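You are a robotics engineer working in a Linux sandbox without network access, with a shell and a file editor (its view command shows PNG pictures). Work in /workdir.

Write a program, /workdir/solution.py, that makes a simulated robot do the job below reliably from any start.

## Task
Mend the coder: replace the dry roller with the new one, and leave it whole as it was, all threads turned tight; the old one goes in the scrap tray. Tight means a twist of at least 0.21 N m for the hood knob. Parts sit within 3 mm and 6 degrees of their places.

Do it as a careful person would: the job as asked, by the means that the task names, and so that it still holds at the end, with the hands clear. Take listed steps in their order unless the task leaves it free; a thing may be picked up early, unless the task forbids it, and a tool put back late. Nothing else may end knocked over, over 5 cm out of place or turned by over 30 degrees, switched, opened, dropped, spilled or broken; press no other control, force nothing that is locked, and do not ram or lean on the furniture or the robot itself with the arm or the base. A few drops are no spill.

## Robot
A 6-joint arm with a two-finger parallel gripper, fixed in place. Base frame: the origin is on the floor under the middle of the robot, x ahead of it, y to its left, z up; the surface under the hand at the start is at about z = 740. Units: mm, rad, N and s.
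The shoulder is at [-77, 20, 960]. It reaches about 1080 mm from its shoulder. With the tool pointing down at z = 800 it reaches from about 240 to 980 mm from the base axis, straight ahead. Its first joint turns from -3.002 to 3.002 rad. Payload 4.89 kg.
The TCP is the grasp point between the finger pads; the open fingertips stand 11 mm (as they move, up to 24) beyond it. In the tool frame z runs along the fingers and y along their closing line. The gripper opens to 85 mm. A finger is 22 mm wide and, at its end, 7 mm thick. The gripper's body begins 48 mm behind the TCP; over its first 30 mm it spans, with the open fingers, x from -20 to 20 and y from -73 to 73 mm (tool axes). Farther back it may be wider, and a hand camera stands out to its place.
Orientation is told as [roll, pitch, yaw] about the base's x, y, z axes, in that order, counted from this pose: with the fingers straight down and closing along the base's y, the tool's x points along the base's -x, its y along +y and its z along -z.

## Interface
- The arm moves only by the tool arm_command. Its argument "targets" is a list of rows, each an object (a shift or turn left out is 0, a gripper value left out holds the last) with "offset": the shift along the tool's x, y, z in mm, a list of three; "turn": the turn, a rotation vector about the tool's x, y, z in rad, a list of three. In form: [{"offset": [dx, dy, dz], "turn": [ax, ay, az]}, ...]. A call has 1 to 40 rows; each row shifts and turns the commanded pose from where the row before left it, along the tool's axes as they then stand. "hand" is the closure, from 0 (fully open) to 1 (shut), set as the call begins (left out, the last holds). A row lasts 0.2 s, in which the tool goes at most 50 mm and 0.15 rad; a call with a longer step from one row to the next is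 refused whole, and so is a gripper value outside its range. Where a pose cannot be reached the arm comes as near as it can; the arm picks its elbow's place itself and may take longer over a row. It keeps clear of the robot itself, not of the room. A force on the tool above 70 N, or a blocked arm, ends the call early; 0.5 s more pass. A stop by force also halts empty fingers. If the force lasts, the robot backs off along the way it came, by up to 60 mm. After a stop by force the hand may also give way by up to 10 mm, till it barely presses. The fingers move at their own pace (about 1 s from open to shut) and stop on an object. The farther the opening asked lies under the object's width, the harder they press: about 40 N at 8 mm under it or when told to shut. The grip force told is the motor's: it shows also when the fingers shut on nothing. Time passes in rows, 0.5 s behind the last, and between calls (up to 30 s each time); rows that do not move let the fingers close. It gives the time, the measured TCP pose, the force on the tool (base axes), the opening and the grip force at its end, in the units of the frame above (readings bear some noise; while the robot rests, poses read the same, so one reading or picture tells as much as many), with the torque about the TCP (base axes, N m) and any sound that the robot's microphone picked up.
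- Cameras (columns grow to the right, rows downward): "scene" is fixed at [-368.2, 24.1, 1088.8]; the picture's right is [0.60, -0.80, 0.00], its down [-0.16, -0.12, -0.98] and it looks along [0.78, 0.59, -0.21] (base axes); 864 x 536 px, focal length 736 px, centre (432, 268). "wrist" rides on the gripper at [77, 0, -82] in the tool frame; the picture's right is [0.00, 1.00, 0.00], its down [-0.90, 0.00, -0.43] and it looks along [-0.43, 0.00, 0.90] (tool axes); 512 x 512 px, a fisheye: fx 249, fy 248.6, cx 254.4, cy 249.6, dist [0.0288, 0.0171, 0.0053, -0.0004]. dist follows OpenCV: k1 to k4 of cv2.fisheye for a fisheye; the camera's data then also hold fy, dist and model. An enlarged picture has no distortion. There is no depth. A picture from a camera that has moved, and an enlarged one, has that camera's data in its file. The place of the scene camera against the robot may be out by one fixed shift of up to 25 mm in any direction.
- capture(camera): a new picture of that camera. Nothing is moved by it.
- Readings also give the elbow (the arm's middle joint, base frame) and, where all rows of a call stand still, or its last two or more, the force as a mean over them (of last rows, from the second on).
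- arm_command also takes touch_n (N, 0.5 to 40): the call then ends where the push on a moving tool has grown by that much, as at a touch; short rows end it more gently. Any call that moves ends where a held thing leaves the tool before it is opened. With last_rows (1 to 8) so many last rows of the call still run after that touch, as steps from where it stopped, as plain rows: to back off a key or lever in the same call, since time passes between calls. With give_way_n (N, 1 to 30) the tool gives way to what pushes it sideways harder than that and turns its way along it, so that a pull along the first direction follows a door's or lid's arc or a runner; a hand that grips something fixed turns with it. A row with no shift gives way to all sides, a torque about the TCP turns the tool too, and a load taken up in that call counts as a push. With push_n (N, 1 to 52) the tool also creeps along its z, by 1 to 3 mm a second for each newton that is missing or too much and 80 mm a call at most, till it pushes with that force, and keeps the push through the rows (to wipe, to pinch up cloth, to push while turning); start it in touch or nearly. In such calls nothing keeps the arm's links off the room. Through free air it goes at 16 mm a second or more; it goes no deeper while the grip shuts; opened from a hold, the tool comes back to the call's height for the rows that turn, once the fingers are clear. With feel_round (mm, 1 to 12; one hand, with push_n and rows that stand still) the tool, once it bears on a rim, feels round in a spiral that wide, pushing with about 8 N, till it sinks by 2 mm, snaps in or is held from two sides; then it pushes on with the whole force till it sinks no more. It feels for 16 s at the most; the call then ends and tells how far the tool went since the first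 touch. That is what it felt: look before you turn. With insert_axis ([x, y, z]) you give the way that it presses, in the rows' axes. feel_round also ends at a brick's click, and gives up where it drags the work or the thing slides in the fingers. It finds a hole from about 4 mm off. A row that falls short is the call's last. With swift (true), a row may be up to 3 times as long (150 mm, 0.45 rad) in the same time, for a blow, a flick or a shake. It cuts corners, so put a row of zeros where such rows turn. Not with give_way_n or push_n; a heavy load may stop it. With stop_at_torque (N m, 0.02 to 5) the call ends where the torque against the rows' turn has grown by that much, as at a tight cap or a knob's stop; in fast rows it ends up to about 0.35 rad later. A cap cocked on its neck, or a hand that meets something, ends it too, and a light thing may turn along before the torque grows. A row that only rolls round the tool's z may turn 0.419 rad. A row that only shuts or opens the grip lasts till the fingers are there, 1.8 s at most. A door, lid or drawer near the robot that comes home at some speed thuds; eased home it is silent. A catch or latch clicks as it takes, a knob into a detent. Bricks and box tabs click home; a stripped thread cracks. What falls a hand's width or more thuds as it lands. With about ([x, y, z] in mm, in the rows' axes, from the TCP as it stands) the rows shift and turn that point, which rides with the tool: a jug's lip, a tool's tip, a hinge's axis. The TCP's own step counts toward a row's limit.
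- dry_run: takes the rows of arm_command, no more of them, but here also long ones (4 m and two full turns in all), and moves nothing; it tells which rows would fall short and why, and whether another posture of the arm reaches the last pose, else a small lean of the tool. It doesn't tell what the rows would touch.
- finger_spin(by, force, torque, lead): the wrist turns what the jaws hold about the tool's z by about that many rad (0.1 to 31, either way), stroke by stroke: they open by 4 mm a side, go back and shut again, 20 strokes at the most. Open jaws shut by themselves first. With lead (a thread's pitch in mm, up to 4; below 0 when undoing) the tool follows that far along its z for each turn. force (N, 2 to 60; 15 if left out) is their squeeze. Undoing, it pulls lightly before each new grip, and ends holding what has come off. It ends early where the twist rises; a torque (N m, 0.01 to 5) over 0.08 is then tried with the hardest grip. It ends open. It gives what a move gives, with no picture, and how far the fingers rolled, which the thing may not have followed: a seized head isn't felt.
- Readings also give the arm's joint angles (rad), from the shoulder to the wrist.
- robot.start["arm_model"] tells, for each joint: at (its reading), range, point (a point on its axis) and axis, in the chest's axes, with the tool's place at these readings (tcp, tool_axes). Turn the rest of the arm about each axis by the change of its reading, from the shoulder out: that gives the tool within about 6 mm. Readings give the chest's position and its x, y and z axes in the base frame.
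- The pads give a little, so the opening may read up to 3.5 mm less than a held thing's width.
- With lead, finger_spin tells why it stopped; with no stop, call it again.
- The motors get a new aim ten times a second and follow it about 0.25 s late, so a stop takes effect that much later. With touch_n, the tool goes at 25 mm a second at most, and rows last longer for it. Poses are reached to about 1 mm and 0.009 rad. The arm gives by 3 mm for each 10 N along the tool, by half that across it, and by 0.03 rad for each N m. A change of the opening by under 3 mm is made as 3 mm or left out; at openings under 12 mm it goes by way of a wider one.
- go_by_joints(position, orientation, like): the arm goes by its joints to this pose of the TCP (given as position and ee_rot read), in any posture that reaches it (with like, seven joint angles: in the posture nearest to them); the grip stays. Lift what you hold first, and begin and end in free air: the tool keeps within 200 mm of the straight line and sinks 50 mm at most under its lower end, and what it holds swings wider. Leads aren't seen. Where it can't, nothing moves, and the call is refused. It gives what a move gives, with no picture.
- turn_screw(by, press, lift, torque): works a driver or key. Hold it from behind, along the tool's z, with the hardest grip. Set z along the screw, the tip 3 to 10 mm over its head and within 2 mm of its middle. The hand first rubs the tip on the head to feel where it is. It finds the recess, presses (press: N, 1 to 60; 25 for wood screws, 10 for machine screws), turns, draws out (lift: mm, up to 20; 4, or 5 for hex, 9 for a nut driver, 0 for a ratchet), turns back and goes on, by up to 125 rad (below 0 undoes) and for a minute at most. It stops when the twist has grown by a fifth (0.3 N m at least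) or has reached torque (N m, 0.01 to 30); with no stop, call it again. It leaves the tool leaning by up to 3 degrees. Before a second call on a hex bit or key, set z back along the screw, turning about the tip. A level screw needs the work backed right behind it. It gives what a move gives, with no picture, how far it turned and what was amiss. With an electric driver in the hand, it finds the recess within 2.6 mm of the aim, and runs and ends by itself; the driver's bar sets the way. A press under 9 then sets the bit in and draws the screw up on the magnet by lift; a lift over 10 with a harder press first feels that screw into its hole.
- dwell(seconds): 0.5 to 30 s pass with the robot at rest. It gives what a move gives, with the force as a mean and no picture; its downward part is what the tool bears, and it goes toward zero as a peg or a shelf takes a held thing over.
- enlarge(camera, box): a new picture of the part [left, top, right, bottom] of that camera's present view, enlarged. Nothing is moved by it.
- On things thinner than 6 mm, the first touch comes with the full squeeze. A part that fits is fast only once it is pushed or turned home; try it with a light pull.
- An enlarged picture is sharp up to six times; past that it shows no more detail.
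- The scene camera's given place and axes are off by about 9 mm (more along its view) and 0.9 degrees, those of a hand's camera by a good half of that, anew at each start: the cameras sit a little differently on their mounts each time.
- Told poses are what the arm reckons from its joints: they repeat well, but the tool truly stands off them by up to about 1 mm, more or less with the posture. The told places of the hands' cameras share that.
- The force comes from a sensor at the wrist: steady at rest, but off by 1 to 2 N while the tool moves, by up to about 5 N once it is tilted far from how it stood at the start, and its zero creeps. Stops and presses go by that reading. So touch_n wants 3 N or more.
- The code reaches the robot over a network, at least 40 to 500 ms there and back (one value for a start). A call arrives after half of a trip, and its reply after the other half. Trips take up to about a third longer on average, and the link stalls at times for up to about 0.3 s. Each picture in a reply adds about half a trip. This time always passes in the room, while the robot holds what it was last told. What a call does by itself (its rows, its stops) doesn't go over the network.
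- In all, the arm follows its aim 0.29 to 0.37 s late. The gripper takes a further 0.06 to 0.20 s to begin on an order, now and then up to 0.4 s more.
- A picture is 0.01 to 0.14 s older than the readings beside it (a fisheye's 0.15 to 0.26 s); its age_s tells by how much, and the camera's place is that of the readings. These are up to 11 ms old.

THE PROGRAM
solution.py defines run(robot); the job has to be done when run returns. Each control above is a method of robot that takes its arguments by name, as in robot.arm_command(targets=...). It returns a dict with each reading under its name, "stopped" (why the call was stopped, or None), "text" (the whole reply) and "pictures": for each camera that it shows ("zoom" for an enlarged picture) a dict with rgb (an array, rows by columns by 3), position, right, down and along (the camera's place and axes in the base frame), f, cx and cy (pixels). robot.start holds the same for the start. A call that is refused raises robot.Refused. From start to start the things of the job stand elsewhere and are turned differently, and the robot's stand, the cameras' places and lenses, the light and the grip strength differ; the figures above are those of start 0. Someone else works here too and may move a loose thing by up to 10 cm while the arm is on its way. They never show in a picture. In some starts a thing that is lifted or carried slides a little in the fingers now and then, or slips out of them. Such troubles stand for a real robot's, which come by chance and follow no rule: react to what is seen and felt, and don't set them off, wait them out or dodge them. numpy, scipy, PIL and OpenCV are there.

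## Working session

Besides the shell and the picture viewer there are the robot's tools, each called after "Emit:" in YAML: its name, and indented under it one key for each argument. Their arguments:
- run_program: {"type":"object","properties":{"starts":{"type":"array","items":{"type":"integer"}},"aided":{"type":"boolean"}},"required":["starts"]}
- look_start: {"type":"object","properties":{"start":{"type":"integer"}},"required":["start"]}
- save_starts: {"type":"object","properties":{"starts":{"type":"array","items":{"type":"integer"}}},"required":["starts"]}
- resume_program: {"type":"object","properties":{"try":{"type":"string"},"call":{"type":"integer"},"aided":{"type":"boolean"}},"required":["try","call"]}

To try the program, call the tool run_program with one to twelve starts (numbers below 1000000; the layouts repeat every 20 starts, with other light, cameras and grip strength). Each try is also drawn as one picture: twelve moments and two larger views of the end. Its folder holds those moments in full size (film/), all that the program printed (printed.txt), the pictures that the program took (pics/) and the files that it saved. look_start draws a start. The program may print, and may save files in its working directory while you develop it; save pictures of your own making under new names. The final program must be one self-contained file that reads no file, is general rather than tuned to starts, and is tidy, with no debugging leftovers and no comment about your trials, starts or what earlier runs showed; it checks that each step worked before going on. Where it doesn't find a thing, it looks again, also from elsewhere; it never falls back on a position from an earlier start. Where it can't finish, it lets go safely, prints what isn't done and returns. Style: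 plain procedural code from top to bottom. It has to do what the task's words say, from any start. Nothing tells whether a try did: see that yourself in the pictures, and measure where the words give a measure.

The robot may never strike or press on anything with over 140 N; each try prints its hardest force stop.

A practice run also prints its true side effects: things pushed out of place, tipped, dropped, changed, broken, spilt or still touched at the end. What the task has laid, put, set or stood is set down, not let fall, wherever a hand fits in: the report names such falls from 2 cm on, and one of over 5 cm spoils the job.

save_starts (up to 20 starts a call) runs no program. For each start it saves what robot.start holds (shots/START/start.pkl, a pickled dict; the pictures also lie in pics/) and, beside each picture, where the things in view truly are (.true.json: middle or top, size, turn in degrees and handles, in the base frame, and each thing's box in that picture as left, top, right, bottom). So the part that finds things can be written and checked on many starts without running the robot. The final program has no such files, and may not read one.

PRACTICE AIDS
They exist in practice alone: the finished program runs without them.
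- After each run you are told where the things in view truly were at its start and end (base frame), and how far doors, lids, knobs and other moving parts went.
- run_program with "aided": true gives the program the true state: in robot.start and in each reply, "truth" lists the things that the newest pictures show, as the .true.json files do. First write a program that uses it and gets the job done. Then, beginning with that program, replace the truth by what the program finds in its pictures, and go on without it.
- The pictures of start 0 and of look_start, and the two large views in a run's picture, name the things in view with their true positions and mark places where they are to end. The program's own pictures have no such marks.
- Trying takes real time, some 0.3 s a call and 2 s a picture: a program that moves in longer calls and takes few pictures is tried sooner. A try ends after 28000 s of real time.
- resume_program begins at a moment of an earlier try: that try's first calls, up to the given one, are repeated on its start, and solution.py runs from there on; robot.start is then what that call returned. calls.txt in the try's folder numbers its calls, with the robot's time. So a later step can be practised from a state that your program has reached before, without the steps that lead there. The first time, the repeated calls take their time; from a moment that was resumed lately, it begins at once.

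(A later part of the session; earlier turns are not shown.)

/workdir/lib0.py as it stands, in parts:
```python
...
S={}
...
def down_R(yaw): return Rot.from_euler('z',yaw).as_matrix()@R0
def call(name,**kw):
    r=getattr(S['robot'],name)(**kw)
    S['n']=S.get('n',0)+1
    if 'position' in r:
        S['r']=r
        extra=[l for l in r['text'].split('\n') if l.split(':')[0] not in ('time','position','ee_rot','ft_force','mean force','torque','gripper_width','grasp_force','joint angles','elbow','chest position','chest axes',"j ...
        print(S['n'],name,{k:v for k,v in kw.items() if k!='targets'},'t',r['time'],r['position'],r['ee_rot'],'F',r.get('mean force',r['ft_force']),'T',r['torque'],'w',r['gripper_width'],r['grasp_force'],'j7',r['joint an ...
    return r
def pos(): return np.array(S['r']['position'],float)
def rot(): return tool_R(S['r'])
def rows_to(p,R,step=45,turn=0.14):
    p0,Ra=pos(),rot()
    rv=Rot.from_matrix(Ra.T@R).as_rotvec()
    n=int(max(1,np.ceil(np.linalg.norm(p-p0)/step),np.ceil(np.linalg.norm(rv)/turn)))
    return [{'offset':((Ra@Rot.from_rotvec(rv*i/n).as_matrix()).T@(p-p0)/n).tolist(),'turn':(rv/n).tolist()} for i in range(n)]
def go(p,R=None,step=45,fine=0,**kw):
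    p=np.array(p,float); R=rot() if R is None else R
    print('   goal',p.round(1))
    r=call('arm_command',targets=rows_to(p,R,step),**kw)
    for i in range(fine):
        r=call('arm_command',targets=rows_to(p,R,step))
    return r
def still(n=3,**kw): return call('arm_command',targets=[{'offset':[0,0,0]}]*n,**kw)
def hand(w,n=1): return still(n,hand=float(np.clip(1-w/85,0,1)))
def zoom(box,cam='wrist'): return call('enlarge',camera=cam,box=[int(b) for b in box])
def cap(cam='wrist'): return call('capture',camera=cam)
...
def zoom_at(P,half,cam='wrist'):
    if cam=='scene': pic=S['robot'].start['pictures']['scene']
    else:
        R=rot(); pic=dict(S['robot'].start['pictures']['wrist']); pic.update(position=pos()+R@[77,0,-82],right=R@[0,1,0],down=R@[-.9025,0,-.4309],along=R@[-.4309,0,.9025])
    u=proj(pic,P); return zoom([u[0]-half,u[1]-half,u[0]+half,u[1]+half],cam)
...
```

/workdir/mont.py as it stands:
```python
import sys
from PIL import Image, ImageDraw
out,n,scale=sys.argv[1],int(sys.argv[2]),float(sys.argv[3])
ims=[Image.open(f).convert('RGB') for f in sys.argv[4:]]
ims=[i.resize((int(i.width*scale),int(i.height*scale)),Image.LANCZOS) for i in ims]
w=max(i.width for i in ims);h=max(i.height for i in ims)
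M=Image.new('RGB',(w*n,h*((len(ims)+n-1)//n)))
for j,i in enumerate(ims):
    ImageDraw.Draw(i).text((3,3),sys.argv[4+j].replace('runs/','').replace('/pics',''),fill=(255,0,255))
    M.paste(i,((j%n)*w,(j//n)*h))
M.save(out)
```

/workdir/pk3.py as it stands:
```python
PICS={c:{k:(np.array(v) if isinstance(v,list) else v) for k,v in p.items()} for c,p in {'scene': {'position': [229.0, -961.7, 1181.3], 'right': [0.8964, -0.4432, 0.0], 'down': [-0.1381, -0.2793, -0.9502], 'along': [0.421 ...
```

View /workdir/w/a.png

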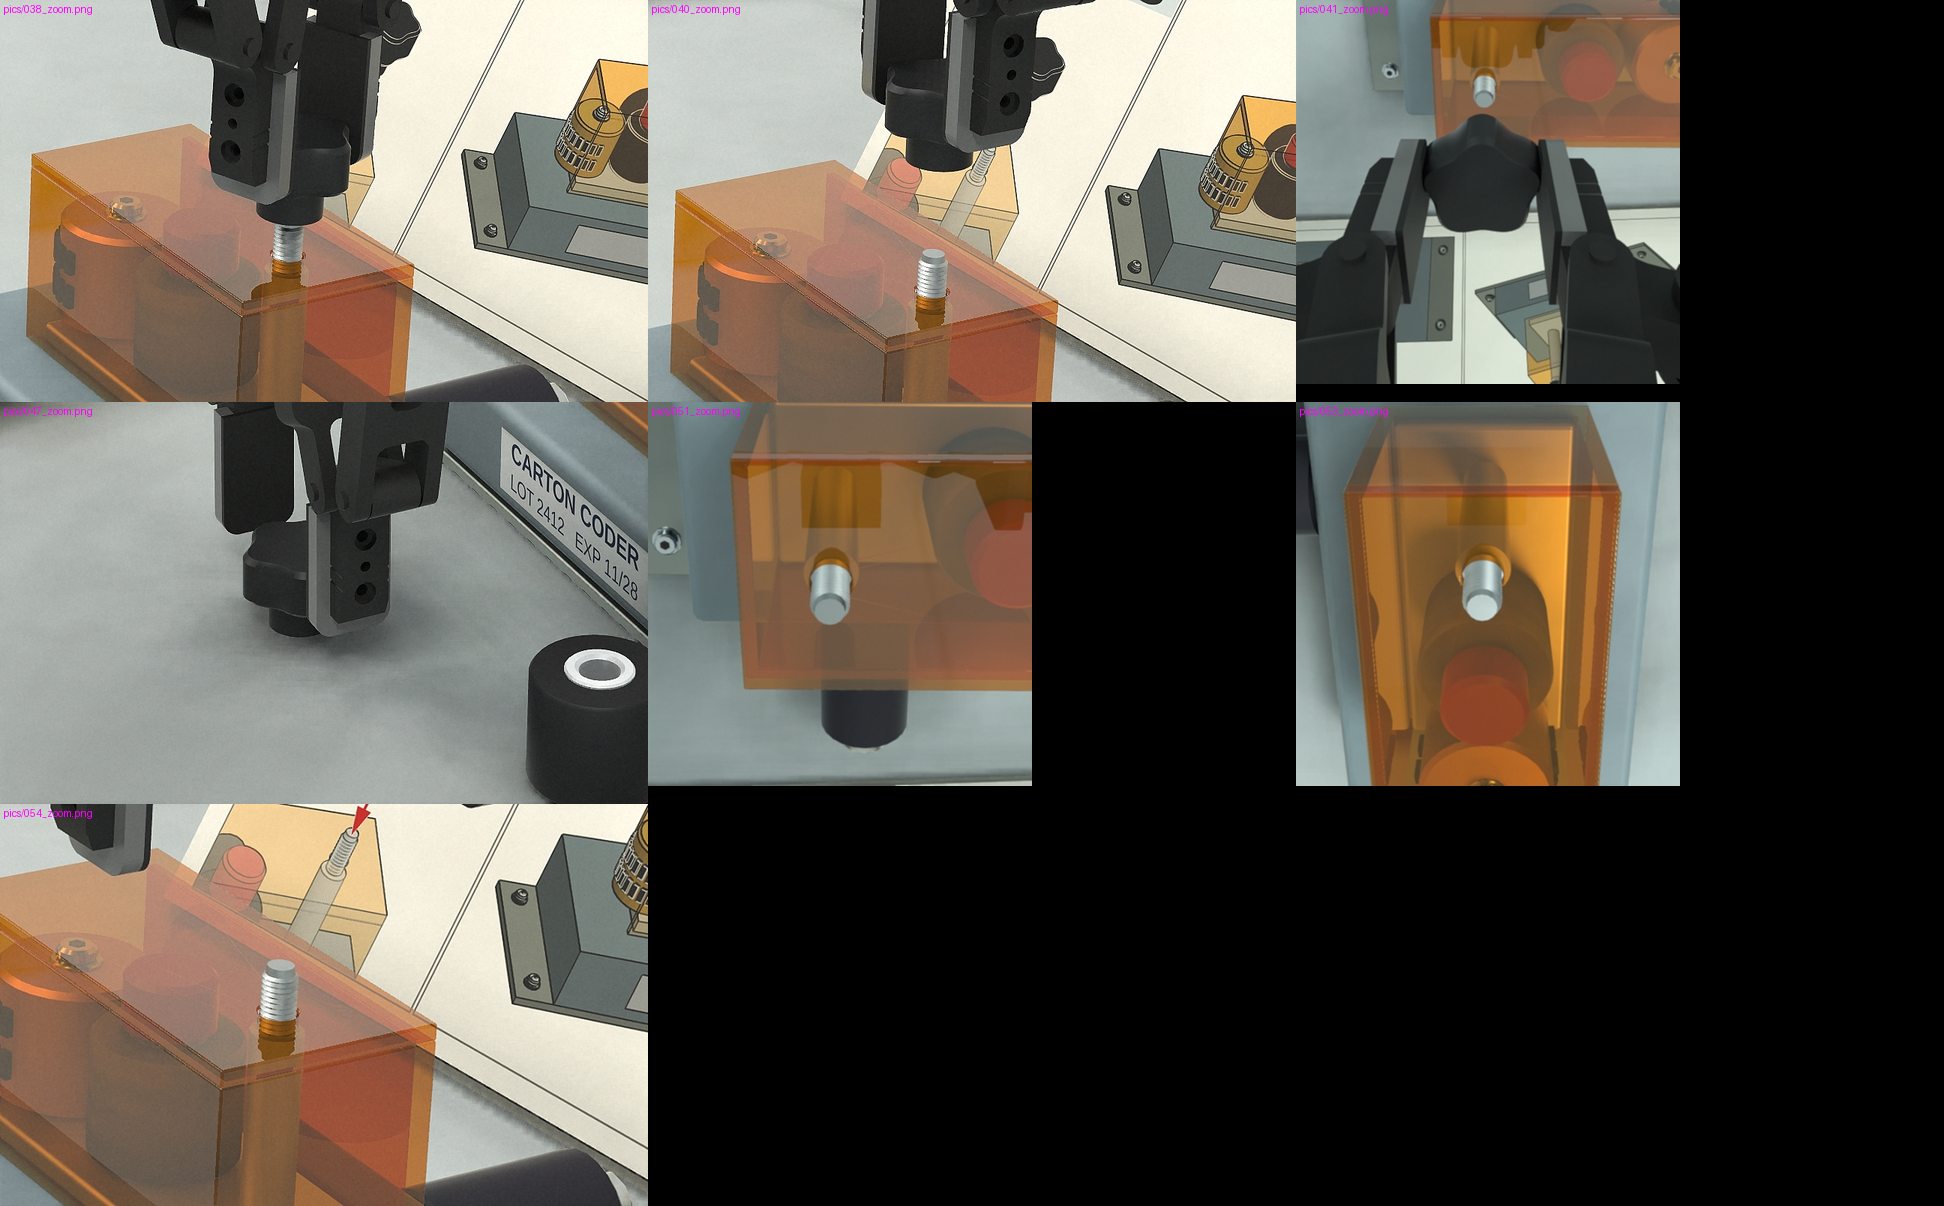

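```bash
cd /workdir && python3 - <<'EOF'
s=open('lib0.py').read()
s=s.replace("""    p0,Ra=pos(),rot()
""","""    p0,Ra=S.get('cmd') or (pos(),rot())
    S['cmd']=(p,R)
""")
s=s.replace("""    print('   goal',p.round(1))
    r=call('arm_command',targets=rows_to(p,R,step),**kw)
    for i in range(fine):
        r=call('arm_command',targets=rows_to(p,R,step))
    return r""","""    p0=(S.get('cmd') or (pos(),))[0]
    r=call('arm_command',targets=rows_to(p,R,step),**kw)
    if r['stopped']:
        d=(p-p0)/max(1e-9,np.linalg.norm(p-p0)); S['cmd']=(p0+d*((pos()-p0)@d),R)
    print('      err',(pos()-S['cmd'][0]).round(1),(1000*Rot.from_matrix(rot()@R.T).as_rotvec()).round(0))
    return r
def sync(): S['cmd']=(pos(),rot())
def tr(*names):
    r=cap('scene')
    print('   truth',[(t['name'],t['centre'],t['yaw'],t['tilt']) for t in r.get('truth',[]) if 'centre' in t and t['name'] not in('leaflet','scrap tray')])""")
s=s.replace("r['stopped'] or '',extra or '')","(r['stopped'] or '')[:0],[e[:150] for e in extra] or '')")
open('lib0.py','w').write(s)
EOF
cat > exp.py <<'EOF'
def run(robot):
    S['robot']=robot;S['r']=robot.start;S['n']=45
    robot.start['pictures']=PICS
    yaw=np.radians(-90); c=np.array([670,-334,0.])
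    U=np.array([np.cos(yaw),np.sin(yaw),0]);V=np.array([-U[1],U[0],0]);Z=np.array([0,0,1.])
    k=c+36*U
    R=down_R(yaw)
    go(c+Z*900,R)
    for d in (0,0,-1,-2,-3,-4,-10,-20,-10,0,0): go(c+Z*(900+d),R)
    for d in (.3,.6,.9,1.2,1.5,1.2,.9,.6,.3,0): go(c+Z*900+U*d,R)
    go(c+Z*830,R); zoom_at(c+Z*830,130)
    hand(48); still(); zoom_at(c+Z*830,130)
    go(c+Z*840,R,step=5); go(c+Z*930,R); zoom_at(c+Z*930,160);cap(); zoom_at(c+Z*850,110,'scene'); tr()
    p=c-220*V+30*U
    go(p+Z*930,R); go(p+Z*802,R); go(p+Z*780,R,touch_n=4); still(); zoom_at(p+Z*780,110,'scene')
    hand(85); go(p+Z*900,R); cap(); zoom_at(p+Z*800,100); tr()
    s=c-6*U
    for ph in (np.pi,np.pi/2,0):
        R=down_R(yaw+ph)
        go(s+Z*890,R); zoom_at(s+Z*810,80)
    zoom_at(s+Z*810,50,'scene')
    hand(45); go(s+Z*841,R); zoom_at(s+Z*822,60); hand(14); still(); zoom_at(s+Z*822,60);zoom_at(s+Z*810,50,'scene')
    for d in range(1,12): go(s+Z*(841+d*1.5),R)
    go(s+Z*890,R); zoom_at(s+Z*870,70);zoom_at(s+Z*840,50,'scene'); tr()
EOF
cat lib0.py pk3.py exp.py > solution.py; tail -3 runs/004_start3/calls.txt
```

```text
43 253.7 s arm_command
44 253.7 s enlarge
45 253.8 s enlarge
```

Emit:
resume_program:
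  try: "004_start3"
  call: 45
  aided: true

```text
start 3: the program crashed; ended at 282 s after 30 calls; force stops 0; side effects: none; picture: runs/005_start3/film.png
truly, at the start (base frame, mm): new roller middle [576.0, -418.0, 756.0], turned 55.0 degrees; amber hood middle [670.0, -334.0, 806.0], turned -90.0 degrees; hood knob middle [670.0, -370.0, 848.0], turned -90.0 degrees; scrap tray top [515.0, -85.0, 744.0], turned -78.0 degrees; scrap tray middle [515.0, -85.0, 755.0], turned -78.0 degrees
truly, at the end (base frame, mm): new roller middle [576.0, -418.0, 756.0], turned 55.0 degrees; amber hood middle [670.0, -335.0, 806.0], turned -90.0 degrees; hood knob middle [540.0, -316.0, 752.0], turned -90.0 degrees; scrap tray top [515.0, -85.0, 744.0], turned -78.0 degrees; leaflet middle [911.0, -330.0, 873.0], turned -87.0 degrees; scrap tray middle [515.0, -85.0, 755.0], turned -78.0 degrees
337] F [0.1, 0.5, 0.3] T [-0.09, 0.01, -0.01] w 85.2 0.0 j7 -3.058  
      err [  1.  -25.2  -7.2] [ 1.000e+00 -2.000e+00 -2.375e+03]
67 arm_command {} t 274.9 [671.0, -359.5, 892.8] [0.0, 0.002, 2.337] F [-0.3, 0.6, 0.7] T [-0.09, -0.04, -0.01] w 85.2 0.0 j7 -3.058  
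      err [  1.  -25.5  -7.2] [ 1.000e+00 -2.000e+00 -2.375e+03]
68 arm_command {} t 276.0 [672.4, -360.4, 845.2] [-0.012, 0.01, 2.337] F [-5.0, 5.8, 45.3] T [0.46, -0.05, 0.02] w 86.4 3.6 j7 -3.061  
      err [  2.4 -26.4  15.2] [   19.    -6. -2375.]
70 arm_command {'hand': 0.43529411764705883} t 277.4 [672.5, -360.5, 847.9] [-0.007, 0.011, 2.336] F [-6.51, 6.88, 49.57] T [0.28, 0.21, -0.02] w 81.6 33.8 j7 -3.06  
71 arm_command {} t 278.8 [672.5, -360.5, 847.9] [-0.007, 0.011, 2.336] F [-6.58, 7.23, 51.48] T [0.32, 0.23, -0.03] w 81.6 34.1 j7 -3.06  
73 arm_command {} t 280.6 [672.3, -361.3, 854.5] [0.0, 0.009, 2.336] F [-4.4, 4.2, 45.9] T [0.37, 0.2, -0.03] w 60.4 18.8 j7 -3.056  
      err [  2.3 -27.3  14.5] [    4.   -11. -2376.]
74 arm_command {} t 281.7 [670.9, -359.7, 921.3] [0.002, 0.002, 2.335] F [-0.3, -0.1, 0.3] T [-0.01, -0.07, -0.02] w 48.0 0.0 j7 -3.056  ['stopped in row 2: the held thing left the tool; the commanded pose is now the measured one']
      err [  0.9 -25.7   0. ] [-1.000e+00 -3.000e+00 -2.377e+03]
Traceback (most recent call last):
  File "solution.py", line 66, in run
    go(c+Z*840,R,step=5); go(c+Z*930,R); zoom_at(c+Z*930,160);cap(); zoom_at(c+Z*850,110,'scene'); tr()
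                                         ~~~~~~~^^^^^^^^^^^^^
  File "solution.py", line 49, in zoom_at
    u=proj(pic,P); return zoom([u[0]-half,u[1]-half,u[0]+half,u[1]+half],cam)
                          ~~~~^^^^^^^^^^^^^^^^^^^^^^^^^^^^^^^^^^^^^^^^^^^^^^^
  File "solution.py", line 37, in zoom
    def zoom(box,cam='wrist'): return call('enlarge',camera=cam,box=[int(b) for b in box])
                                      ~~~~^^^^^^^^^^^^^^^^^^^^^^^^^^^^^^^^^^^^^^^^^^^^^^^^
  File "solution.py", line 8, in call
    r=getattr(S['robot'],name)(**kw)
Refused: 527 is not a number from 0 to 512
```

```bash
cd /workdir && python3 - <<'EOF'
s=open('lib0.py').read()
s=s.replace("""    n=int(max(1,""","""    if abs(rv[2])>1 and abs(S['r']['joint angles'][6]+rv[2])>2.9: rv=rv*(1-2*np.pi/np.linalg.norm(rv))
    n=int(max(1,""")
s=s.replace("box=[int(b) for b in box]","box=[int(np.clip(b,0,512 if cam=='wrist' else (864,536)[i%2])) for i,b in enumerate(box)]")
s=s.replace("    return r\ndef sync","    assert np.linalg.norm(pos()-S['cmd'][0])<20\n    return r\ndef sync")
open('lib0.py','w').write(s)
EOF
cat lib0.py pk3.py exp.py > solution.py
```

```text
(no output)
```

Emit:
resume_program:
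  try: "004_start3"
  call: 45
  aided: true

```text
start 3: the program ran to its end; ended at 324 s after 72 calls; force stops 0; side effects: coder cap is still touched; picture: runs/006_start3/film.png
truly, at the start (base frame, mm): new roller middle [576.0, -418.0, 756.0], turned 55.0 degrees; amber hood middle [670.0, -334.0, 806.0], turned -90.0 degrees; hood knob middle [670.0, -370.0, 848.0], turned -90.0 degrees; scrap tray top [515.0, -85.0, 744.0], turned -78.0 degrees; scrap tray middle [515.0, -85.0, 755.0], turned -78.0 degrees
truly, at the end (base frame, mm): new roller middle [576.0, -418.0, 756.0], turned 55.0 degrees; amber hood middle [450.0, -364.0, 770.0], turned -90.0 degrees; red retaining cap middle [670.0, -328.0, 871.0], turned -90.0 degrees; hood knob middle [540.0, -316.0, 752.0], turned -90.0 degrees; dry roller middle [670.0, -328.0, 798.0], turned -90.0 degrees; scrap tray top [515.0, -85.0, 744.0], turned -78.0 degrees; leaflet middle [911.0, -330.0, 873.0], turned -87.0 degrees; scrap tray middle [515.0, -85.0, 755.0], turned -78.0 degrees
[669.9, -327.1, 842.6] [0.004, 0.002, -1.574] F [0.39, -0.22, 0.56] T [-0.02, 0.1, -0.01] w 22.0 36.3 j7 0.885  
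103 arm_command {} t 314.1 [670.0, -327.1, 842.7] [0.002, 0.004, -1.574] F [-2.4, 0.9, -1.3] T [0.03, 0.07, -0.01] w 22.0 35.2 j7 0.887  
      err [0.  0.9 0.2] [ 4. -2. -3.]
104 arm_command {} t 315.0 [670.0, -327.1, 842.7] [0.002, 0.004, -1.574] F [-2.1, 0.6, -5.7] T [-0.01, 0.05, -0.02] w 22.0 35.9 j7 0.885  
      err [ 0.   0.9 -1.3] [ 4. -2. -3.]
105 arm_command {} t 315.9 [670.6, -327.2, 846.6] [0.002, 0.004, -1.574] F [-2.7, 1.5, 0.0] T [0.03, 0.1, -0.01] w 22.0 36.3 j7 0.885  ['heard: pop']
      err [0.6 0.8 1.1] [ 4. -2. -3.]
106 arm_command {} t 316.9 [670.4, -327.1, 849.1] [0.004, 0.002, -1.574] F [0.4, 0.4, -0.3] T [-0.08, 0.05, -0.02] w 22.0 36.5 j7 0.885  
      err [0.4 0.9 2.1] [ 2. -4. -3.]
107 arm_command {} t 317.8 [670.2, -327.4, 850.1] [0.004, 0.002, -1.574] F [0.6, -0.2, -0.1] T [0.03, 0.09, -0.02] w 22.0 35.9 j7 0.885  
      err [0.2 0.6 1.6] [ 2. -4. -3.]
108 arm_command {} t 318.7 [670.3, -327.2, 851.7] [0.004, 0.002, -1.574] F [0.3, 0.0, 0.3] T [-0.01, 0.05, 0.0] w 22.0 36.0 j7 0.885  
      err [0.3 0.8 1.7] [ 2. -4. -3.]
109 arm_command {} t 319.6 [670.3, -327.2, 852.7] [0.004, 0.002, -1.574] F [0.6, 0.1, -0.2] T [-0.03, 0.07, -0.01] w 22.0 36.2 j7 0.885  
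      err [0.3 0.8 1.2] [ 2. -4. -3.]
110 arm_command {} t 320.5 [670.3, -327.3, 854.8] [0.004, 0.002, -1.574] F [0.3, -0.2, -0.2] T [0.03, 0.04, -0.03] w 22.0 35.8 j7 0.885  
      err [0.3 0.7 1.8] [ 2. -4. -3.]
111 arm_command {} t 321.4 [670.6, -327.1, 855.8] [0.004, 0.002, -1.574] F [0.5, -0.3, -0.6] T [0.05, 0.07, -0.02] w 22.0 36.6 j7 0.885  
      err [0.6 0.9 1.3] [ 2. -4. -3.]
112 arm_command {} t 322.3 [670.4, -327.1, 858.0] [0.004, 0.002, -1.574] F [0.2, -0.2, -0.4] T [0.02, 0.02, -0.02] w 22.0 36.0 j7 0.885  
      err [0.4 0.9 2. ] [ 2. -4. -3.]
113 arm_command {} t 323.2 [670.6, -327.0, 858.6] [0.004, 0.002, -1.574] F [0.0, -0.4, -0.3] T [0.04, -0.01, 0.0] w 22.0 36.0 j7 0.885  
      err [0.6 1.  1.1] [ 2. -4. -3.]
114 arm_command {} t 324.1 [670.4, -327.1, 891.9] [0.004, 0.002, -1.574] F [0.5, -0.5, 0.4] T [0.06, 0.07, 0.01] w 22.0 36.0 j7 0.885  
      err [0.4 0.9 1.9] [ 2. -4. -3.]
   truth [('new roller', [576.0, -418.0, 756.0], 55.0, 0), ('amber hood', [450.0, -364.0, 770.0], -90.0, 0), ('red retaining cap', [670.0, -328.0, 871.0], -90.0, 0), ('hood knob', [540.0, -316.0, 752.0], -90.0, 0), ('dry roller', [670.0, -328.0, 798.0], -90.0, 0)]
```

```bash
cd /workdir/runs/006_start3; python3 - <<'EOF'
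import re
t=open('printed.txt').read().replace('\n      err',' err').replace('arm_command','')
for l in t.split('\n')[:44]: print(re.sub(r' T \[.*?\]','',l)[:230])
EOF
ls pics/*.png | tr '\n' ' '; python3 ../../mont.py /workdir/w/a.png 4 0.9 $(python3 -c "
import glob;from PIL import Image
print(' '.join(f for f in sorted(glob.glob('pics/*zoom.png')) if Image.open(f).width==512))"); python3 ../../mont.py /workdir/w/b.png 3 0.7 $(python3 -c "
import glob;from PIL import Image
print(' '.join(f for f in sorted(glob.glob('pics/*zoom.png')) if Image.open(f).width!=512))")
```

```text
46  {} t 259.2 [670.1, -333.9, 899.6] [0.002, -0.003, -1.573] F [0.2, -0.2, -0.1] w 85.2 0.0 j7 0.878   err [ 0.1  0.1 -0.4] [-3. -2. -2.]
47  {} t 260.1 [670.1, -334.0, 899.7] [0.002, -0.003, -1.571] F [0.23, -0.09, -0.09] w 85.2 0.1 j7 0.876   err [ 0.1  0.  -0.3] [-3. -2. -0.]
48  {} t 261.0 [670.1, -334.0, 899.7] [0.002, -0.003, -1.571] F [0.23, -0.1, -0.11] w 85.2 0.1 j7 0.876   err [ 0.1  0.  -0.3] [-3. -2. -0.]
49  {} t 261.9 [670.1, -333.9, 898.5] [0.002, -0.002, -1.571] F [0.2, 0.0, 0.3] w 85.2 0.0 j7 0.876   err [ 0.1  0.1 -0.5] [-2. -2. -0.]
50  {} t 262.9 [670.2, -334.0, 897.4] [0.002, -0.003, -1.571] F [0.0, -0.3, 0.1] w 85.2 0.0 j7 0.876   err [ 0.2  0.  -0.6] [-3. -2. -0.]
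51  {} t 263.8 [670.2, -334.1, 896.6] [0.002, -0.003, -1.571] F [0.3, 0.1, 0.2] w 85.2 0.0 j7 0.876   err [ 0.2 -0.1 -0.4] [-3. -2. -0.]
52  {} t 264.7 [670.2, -334.1, 896.6] [0.002, -0.003, -1.571] F [0.1, 0.1, 0.0] w 85.2 0.1 j7 0.876   err [ 0.2 -0.1  0.6] [-3. -2. -0.]
53  {} t 265.6 [670.3, -334.0, 890.2] [0.002, -0.003, -1.571] F [0.1, 0.2, 0.7] w 85.2 0.0 j7 0.876   err [0.3 0.  0.2] [-3. -2. -0.]
54  {} t 266.5 [670.3, -334.0, 880.2] [0.002, -0.002, -1.571] F [0.1, 0.0, 0.7] w 85.2 0.0 j7 0.876   err [0.3 0.  0.2] [-2. -2. -0.]
55  {} t 267.4 [670.1, -333.9, 889.9] [0.003, -0.003, -1.571] F [0.4, 0.4, 0.4] w 85.2 0.1 j7 0.876   err [ 0.1  0.1 -0.1] [-3. -3. -0.]
56  {} t 268.3 [670.1, -333.9, 900.3] [0.002, -0.003, -1.571] F [0.5, 0.5, 0.1] w 85.2 0.1 j7 0.876   err [0.1 0.1 0.3] [-3. -2. -0.]
57  {} t 269.2 [670.1, -334.0, 900.3] [0.002, -0.003, -1.571] F [0.3, 0.42, -0.04] w 85.2 0.0 j7 0.876   err [0.1 0.  0.3] [-3. -2. -0.]
58  {} t 270.1 [670.1, -333.9, 900.2] [0.002, -0.003, -1.571] F [0.1, 0.4, 0.0] w 85.2 0.0 j7 0.876   err [0.1 0.4 0.2] [-3. -2. -0.]
59  {} t 271.0 [670.1, -333.9, 900.2] [0.002, -0.003, -1.571] F [0.5, 0.7, 0.0] w 85.2 0.1 j7 0.876   err [0.1 0.7 0.2] [-3. -2. -0.]
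60  {} t 271.9 [670.1, -333.9, 900.2] [0.002, -0.003, -1.571] F [0.3, 0.3, -0.2] w 85.2 0.0 j7 0.876   err [0.1 1.  0.2] [-3. -2. -0.]
61  {} t 272.9 [670.5, -335.5, 900.2] [0.002, -0.003, -1.571] F [0.2, 0.1, 0.2] w 85.2 0.0 j7 0.874   err [ 0.5 -0.3  0.2] [-3. -2. -0.]
62  {} t 273.8 [670.5, -335.4, 900.2] [0.002, -0.003, -1.571] F [0.1, -0.3, 0.2] w 85.2 0.1 j7 0.874   err [0.5 0.1 0.2] [-3. -2. -0.]
63  {} t 274.7 [670.5, -335.4, 900.2] [0.002, -0.003, -1.571] F [0.4, 0.1, 0.1] w 85.2 0.1 j7 0.874   err [ 0.5 -0.2  0.2] [-3. -2. -0.]
64  {} t 275.6 [670.5, -335.4, 900.2] [0.002, -0.003, -1.571] F [0.5, -0.1, 0.1] w 85.2 0.0 j7 0.874   err [ 0.5 -0.5  0.2] [-3. -2. -0.]
65  {} t 276.5 [670.9, -334.3, 900.2] [0.002, -0.003, -1.571] F [0.0, 0.1, 0.3] w 85.2 0.1 j7 0.876   err [0.9 0.3 0.2] [-3. -2. -0.]
66  {} t 277.4 [670.0, -333.7, 900.2] [0.002, -0.002, -1.571] F [0.2, -0.2, 0.1] w 85.2 0.1 j7 0.876   err [0.  0.6 0.2] [-2. -2. -0.]
67  {} t 278.3 [670.1, -333.7, 900.3] [0.002, -0.003, -1.571] F [0.2, -0.2, 0.2] w 85.2 0.0 j7 0.876   err [0.1 0.3 0.3] [-3. -2. -0.]
68  {} t 279.4 [671.0, -333.3, 829.7] [0.002, -0.002, -1.571] F [0.2, 0.3, -0.4] w 85.2 0.1 j7 0.878   err [ 1.   0.7 -0.3] [-2. -2. -0.]
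70  {'hand': 0.43529411764705883} t 281.9 [670.3, -334.1, 830.0] [0.002, -0.002, -1.571] F [0.12, 0.2, -0.11] w 56.0 36.5 j7 0.876  
71  {} t 283.2 [670.3, -334.1, 830.0] [0.002, -0.002, -1.571] F [0.17, 0.38, 0.08] w 56.0 36.2 j7 0.876  
73  {} t 284.4 [670.4, -333.9, 839.9] [0.002, -0.002, -1.571] F [0.0, 0.2, -0.6] w 56.0 36.4 j7 0.876   err [ 0.4  0.1 -0.1] [-2. -2. -0.]
74  {} t 285.5 [670.5, -333.9, 929.9] [0.002, -0.002, -1.571] F [0.4, 0.2, -0.7] w 56.0 36.5 j7 0.876   err [ 0.5  0.1 -0.1] [-2. -2. -0.]
   truth [('new roller', [576.0, -418.0, 756.0], 55.0, 0), ('amber hood', [670.0, -334.0, 906.0], -90.0, 0), ('red retaining cap', [670.0, -328.0, 822.0], -90.0, 0), ('hood knob', [540.0, -316.0, 752.0], -90.0, 0), ('dry roller', 
79  {} t 287.7 [449.9, -363.1, 929.1] [0.003, -0.002, -1.571] F [0.2, -0.3, -0.3] w 56.0 36.1 j7 0.565   err [-0.1  0.9 -0.9] [-2. -3. -0.]
80  {} t 289.0 [450.1, -363.0, 801.3] [0.002, -0.002, -1.571] F [0.4, 0.1, -0.7] w 56.0 36.3 j7 0.567   err [ 0.1  1.  -0.7] [-2. -2. -0.]
81  {'touch_n': 4} t 290.3 [450.2, -363.0, 793.8] [0.002, -0.003, -1.571] F [-0.1, 0.4, 0.6] w 56.0 36.2 j7 0.567  ["stopped in row 1: the force on the tool changed by as much as was asked; the commanded pose now lies on the row's
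82  {} t 291.6 [450.2, -363.1, 793.8] [0.002, -0.003, -1.571] F [0.04, 0.39, 0.34] w 56.0 36.5 j7 0.567  
84  {'hand': 0.0} t 293.2 [450.2, -363.1, 793.8] [0.002, -0.003, -1.571] F [0.06, 0.35, 0.26] w 85.2 0.1 j7 0.567  
85  {} t 294.5 [449.9, -362.9, 899.8] [0.003, -0.003, -1.571] F [0.1, -0.2, 0.1] w 85.2 0.1 j7 0.567   err [-0.1  1.1 -0.2] [-3. -3. -0.]
   truth [('new roller', [576.0, -418.0, 756.0], 55.0, 0), ('amber hood', [450.0, -364.0, 770.0], -90.0, 0), ('red retaining cap', [670.0, -328.0, 822.0], -90.0, 0), ('hood knob', [540.0, -316.0, 752.0], -90.0, 0), ('dry roller', 
89  {} t 300.1 [670.2, -327.3, 891.7] [-0.005, 0.002, 1.569] F [-0.1, 0.3, 0.5] w 85.2 0.0 j7 -2.257   err [0.2 0.7 1.7] [-2. -5. -2.]
91  {} t 303.4 [670.4, -327.3, 891.9] [-0.002, -0.003, 0.0] F [0.5, 0.0, 0.4] w 85.2 0.0 j7 -0.688   err [0.4 0.7 1.9] [-2. -3. -0.]
93  {} t 306.6 [670.5, -327.4, 891.9] [0.005, 0.004, -1.576] F [-0.1, -0.2, 0.5] w 85.2 0.0 j7 0.887   err [0.5 0.6 1.9] [ 4. -5. -5.]
96  {'hand': 0.47058823529411764} t 308.3 [670.6, -327.2, 891.9] [0.005, 0.002, -1.573] F [0.0, 0.08, 0.39] w 45.2 0.0 j7 0.885  
97  {} t 309.4 [670.4, -327.1, 842.6] [0.005, 0.002, -1.573] F [0.2, -0.2, 0.8] w 45.2 0.1 j7 0.885   err [0.4 0.9 1.6] [ 2. -5. -2.]
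99  {'hand': 0.8352941176470589} t 311.7 [669.9, -327.1, 842.7] [0.004, 0.002, -1.574] F [-0.18, -0.13, 0.72] w 22.0 35.9 j7 0.885  
100  {} t 313.0 [669.9, -327.1, 842.6] [0.004, 0.002, -1.574] F [0.39, -0.22, 0.56] w 22.0 36.3 j7 0.885  
103  {} t 314.1 [670.0, -327.1, 842.7] [0.002, 0.004, -1.574] F [-2.4, 0.9, -1.3] w 22.0 35.2 j7 0.887   err [0.  0.9 0.2] [ 4. -2. -3.]
104  {} t 315.0 [670.0, -327.1, 842.7] [0.002, 0.004, -1.574] F [-2.1, 0.6, -5.7] w 22.0 35.9 j7 0.885   err [ 0.   0.9 -1.3] [ 4. -2. -3.]
pics/058_zoom.png pics/083_zoom.png pics/087_zoom.png pics/090_zoom.png pics/091_wrist.png pics/092_zoom.png pics/093_scene.png pics/098_zoom.png pics/101_wrist.png pics/102_zoom.png pics/103_scene.png pics/105_zoom.png pics/107_zoom.png pics/109_zoom.png pics/110_zoom.png pics/113_zoom.png pics/117_zoom.png pics/118_zoom.png pics/131_zoom.png pics/132_zoom.png pics/133_scene.png 
```

View /workdir/w/a.png

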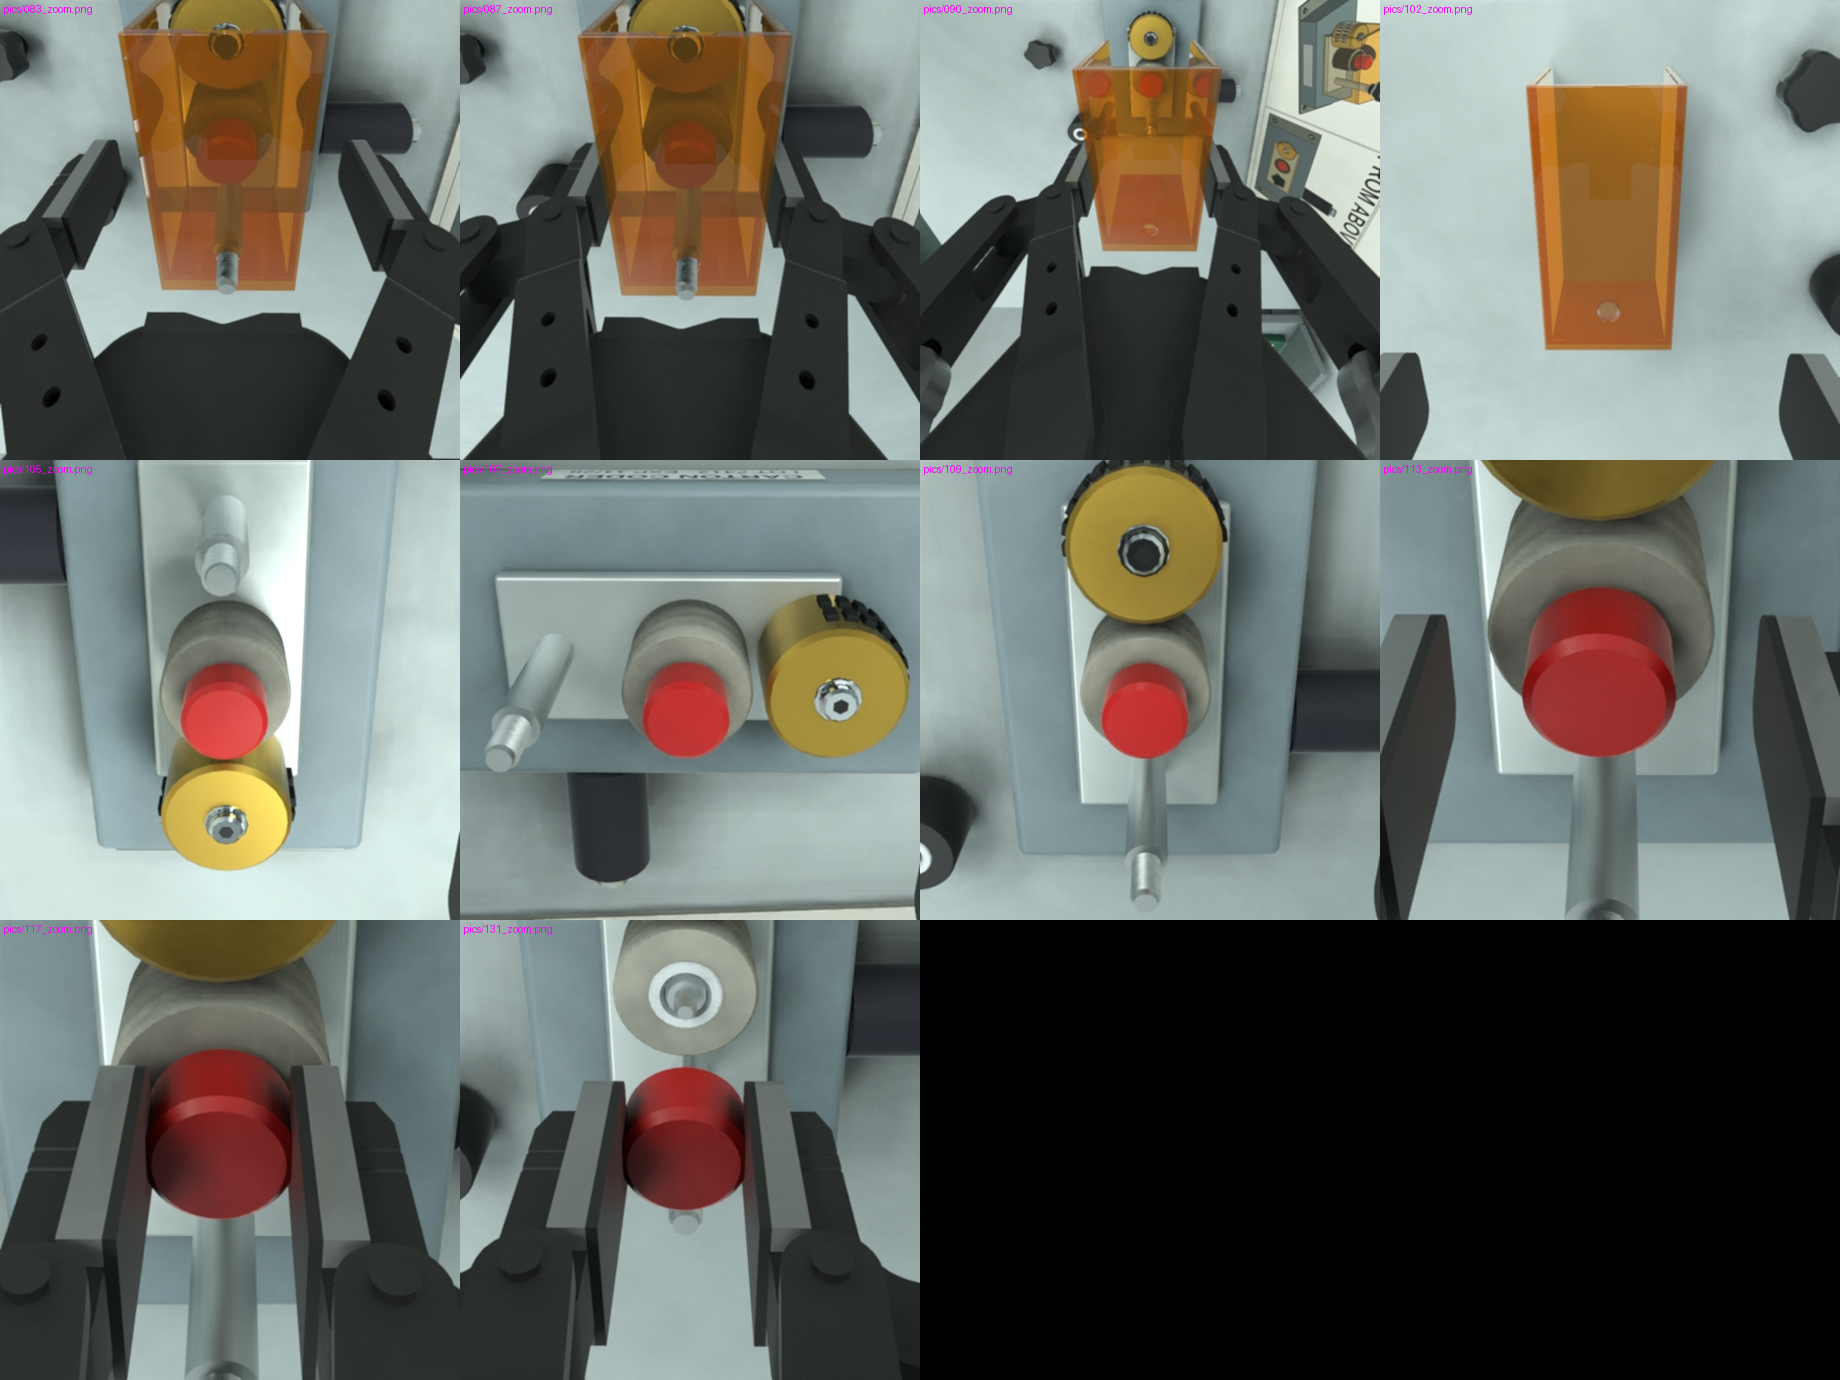

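View /workdir/w/b.png

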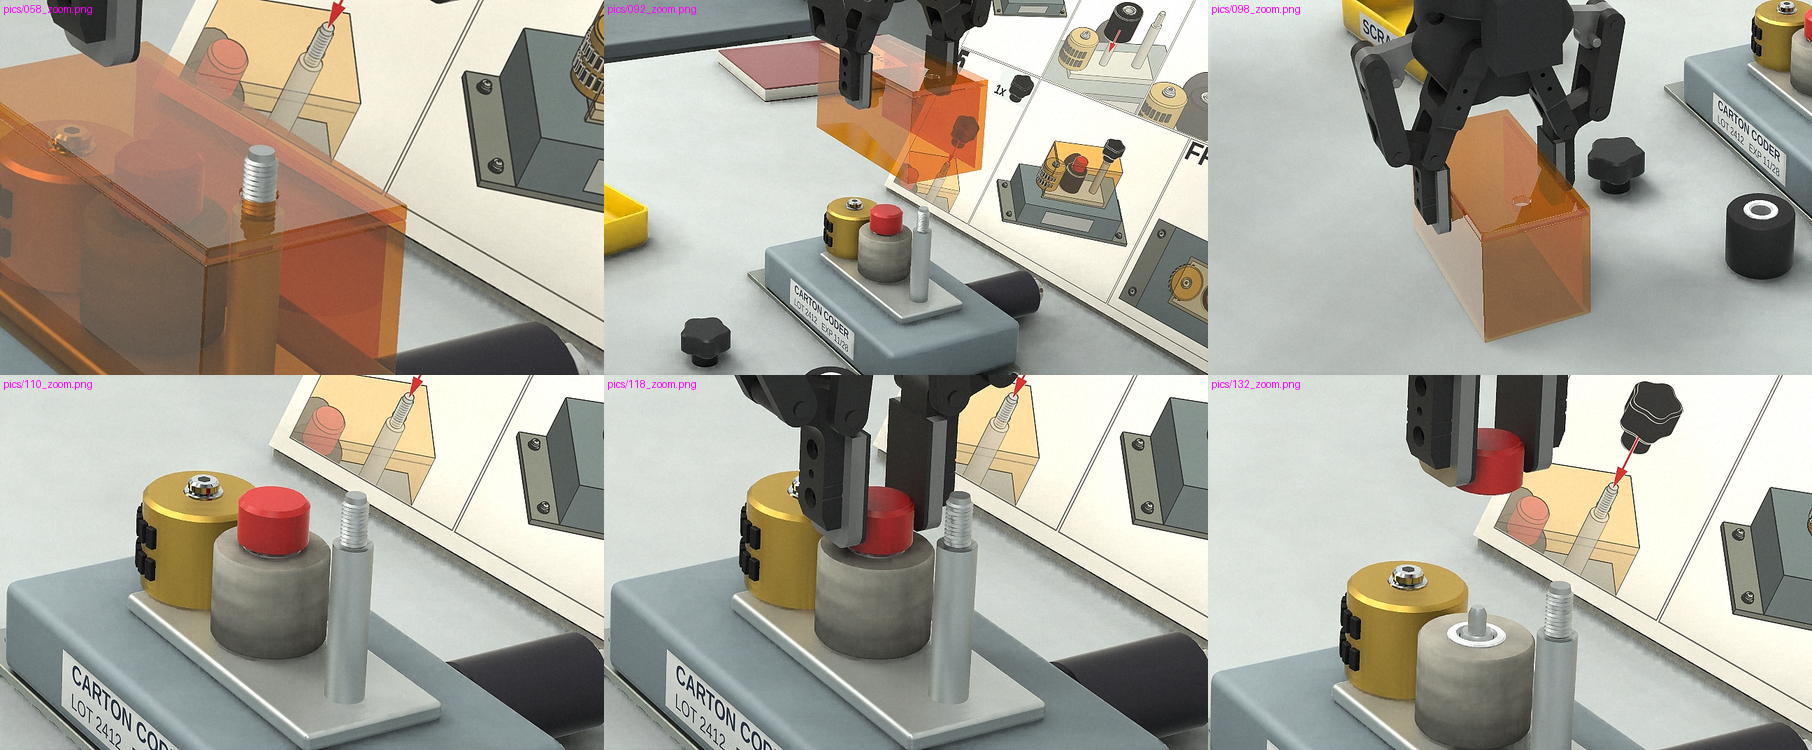

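```bash
cd /workdir && python3 - <<'EOF'
s=open('lib0.py').read()
s=s.replace("""    print('      err'""","""    if not kw and np.linalg.norm(S['r']['ft_force'])<2: S['cmd']=(S['cmd'][0]+(pos()-S['cmd'][0])*[.3,.3,.6],R)
    print('      err'""")
s=s.replace("[e[:150] for e in extra]","[e.replace('stopped in row','row').replace('the force on the tool changed by as much as was asked; the commanded pose now lies on the row\\'s line, as far along as the tool got','TOUCH')[:250] for e in extra]")
open('lib0.py','w').write(s)
open('show.py','w').write('''import re,sys
t=open(sys.argv[1]+'/printed.txt').read().replace('\\n      err',' err').replace('arm_command','')
L=t.split('\\n')
for l in L[int(sys.argv[2]) if len(sys.argv)>2 else 0:int(sys.argv[3]) if len(sys.argv)>3 else None]: print(re.sub(r' j7 \\S+| t \\d+\\.\\d| \\[[-. \\d]*\\]$','',l)[:400])
''')
EOF
cat > exp.py <<'EOF'
def run(robot):
    S['robot']=robot;S['r']=robot.start;S['n']=117
    robot.start['pictures']=PICS
    yaw=np.radians(-90); c=np.array([670,-334,0.])
    U=np.array([np.cos(yaw),np.sin(yaw),0]);V=np.array([-U[1],U[0],0]);Z=np.array([0,0,1.])
    k=c+36*U; s=c-6*U
    R=down_R(yaw)
    pc=c-130*V-100*U
    go(pc+Z*890,R); go(pc+Z*775,R); go(pc+Z*755,R,touch_n=4); hand(45); go(pc+Z*860,R); zoom_at(pc+Z*750,60); tr()
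    go(s+Z*890,R,hand=0.3); zoom_at(s+Z*810,50); go(s+Z*815,R); hand(28); still(); zoom_at(s+Z*800,80)
    go(s+Z*830,R,step=5);go(s+Z*890,R); zoom_at(s+Z*870,100); zoom_at(s+Z*820,50,'scene')
    t=np.array([515,-85,0.])
    go(t+Z*890,R); go(t+Z*785,R); go(t+Z*765,R,touch_n=4); hand(50); go(t+Z*890,R); zoom_at(t+Z*760,100); tr()
    go(s+Z*890,R); zoom_at(s+Z*810,50); zoom_at(s+Z*810,40,'scene')
    n=np.array([576,-418,0.])
    go(n+Z*890,R,hand=0.3); go(n+Z*773,R); hand(28); still(); go(n+Z*890,R); zoom_at(n+Z*875,80)
    go(s+Z*890,R); go(s+Z*862,R); zoom_at(s+Z*840,80)
    tr()
    go(s+Z*805,R,touch_n=4); still(); tr()
    zoom_at(s+Z*810,80)
EOF
cat lib0.py pk3.py exp.py > solution.py; tail -1 runs/006_start3/calls.txt
```

```text
117 324.4 s capture
```

Emit:
resume_program:
  try: "006_start3"
  call: 117
  aided: true

```text
start 3: the program ran to its end; ended at 367 s after 41 calls; force stops 0; side effects: ink roller is still touched; picture: runs/007_start3/film.png
truly, at the start (base frame, mm): new roller middle [576.0, -418.0, 756.0], turned 55.0 degrees; amber hood middle [670.0, -334.0, 806.0], turned -90.0 degrees; hood knob middle [670.0, -370.0, 848.0], turned -90.0 degrees; scrap tray top [515.0, -85.0, 744.0], turned -78.0 degrees; scrap tray middle [515.0, -85.0, 755.0], turned -78.0 degrees
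truly, at the end (base frame, mm): new roller middle [670.0, -328.0, 798.0], turned 55.0 degrees; amber hood middle [450.0, -364.0, 770.0], turned -90.0 degrees; red retaining cap middle [540.0, -236.0, 747.0], turned -90.0 degrees; hood knob middle [540.0, -316.0, 752.0], turned -90.0 degrees; dry roller middle [515.0, -85.0, 760.0], turned -90.0 degrees; scrap tray top [515.0, -85.0, 744.0], turned -78.0 degrees; leaflet middle [911.0, -330.0, 873.0], turned -87.0 degrees; scrap tray middle [515.0, -85.0, 755.0], turned -78.0 degrees
-0. ] [ 0. -4.  6.]
   truth [('new roller', [576.0, -418.0, 756.0], 55.0, 0), ('amber hood', [450.0, -364.0, 770.0], -90.0, 0), ('red retaining cap', [540.0, -236.0, 747.0], -90.0, 0), ('hood knob', [540.0, -316.0, 752.0], -90.0, 0), ('dry roller', [515.0, -85.0, 760.0], -90.0, 0)]
142 arm_command {} t 350.5 [670.5, -328.2, 889.8] [0.0, 0.002, -1.565] F [-0.1, -0.4, 0.3] T [0.03, 0.0, 0.01] w 50.4 0.0 j7 0.878  
      err [ 0.4 -0.1 -0.1] [2. 0. 6.]
145 arm_command {'hand': 0.3} t 352.9 [576.6, -418.0, 890.5] [0.002, 0.0, -1.565] F [0.5, 0.0, 0.3] T [0.01, 0.08, 0.0] w 59.6 0.1 j7 0.682  
      err [0.6 0.  0.5] [ 0. -2.  6.]
146 arm_command {} t 355.1 [576.4, -417.8, 773.9] [0.002, 0.0, -1.565] F [-0.3, 0.3, 0.4] T [-0.05, -0.06, 0.0] w 59.6 0.1 j7 0.681  
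      err [0.3 0.1 0.4] [ 0. -2.  6.]
147 arm_command {'hand': 0.6705882352941177} t 357.3 [576.4, -417.8, 774.1] [0.002, 0.0, -1.565] F [-0.26, 0.27, 0.53] T [-0.04, -0.02, 0.0] w 35.6 36.1 j7 0.681  
148 arm_command {} t 358.6 [576.4, -417.8, 774.1] [0.002, 0.0, -1.565] F [-0.2, 0.25, 0.5] T [-0.04, -0.04, 0.0] w 35.6 36.6 j7 0.681  
149 arm_command {} t 359.9 [576.1, -418.0, 890.0] [0.002, 0.0, -1.565] F [0.2, 0.0, -0.7] T [-0.02, 0.04, -0.01] w 35.6 36.3 j7 0.681  
      err [0.1 0.  0. ] [ 0. -2.  6.]
151 arm_command {} t 361.3 [670.4, -327.6, 889.9] [0.002, 0.0, -1.565] F [-0.3, -0.1, -0.4] T [-0.01, -0.05, 0.02] w 35.6 36.4 j7 0.878  
      err [ 0.3  0.3 -0. ] [ 0. -2.  6.]
152 arm_command {} t 362.2 [670.2, -327.7, 861.8] [0.002, 0.0, -1.565] F [0.6, 0.3, 0.2] T [-0.06, 0.07, 0.0] w 35.6 36.3 j7 0.878  
      err [ 0.1  0.2 -0.1] [ 0. -2.  6.]
   truth [('new roller', [670.0, -327.0, 844.0], 55.0, 0), ('amber hood', [450.0, -364.0, 770.0], -90.0, 0), ('red retaining cap', [540.0, -236.0, 747.0], -90.0, 0), ('hood knob', [540.0, -316.0, 752.0], -90.0, 0), ('dry roller', [515.0, -85.0, 760.0], -90.0, 0)]
155 arm_command {'touch_n': 4} t 365.4 [670.2, -328.3, 815.8] [0.002, 0.0, -1.565] F [0.3, 0.2, 0.7] T [-0.07, 0.05, 0.03] w 35.6 36.2 j7 0.876  ['row 2: TOUCH']
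      err [ 0.2 -0.3  0. ] [ 0. -2.  6.]
156 arm_command {} t 366.7 [670.2, -328.3, 815.8] [0.002, 0.0, -1.565] F [0.2, 0.06, 0.3] T [-0.06, 0.06, 0.03] w 35.6 36.0 j7 0.876  
   truth [('new roller', [670.0, -328.0, 798.0], 55.0, 0), ('amber hood', [450.0, -364.0, 770.0], -90.0, 0), ('red retaining cap', [540.0, -236.0, 747.0], -90.0, 0), ('hood knob', [540.0, -316.0, 752.0], -90.0, 0), ('dry roller', [515.0, -85.0, 760.0], -90.0, 0)]
```

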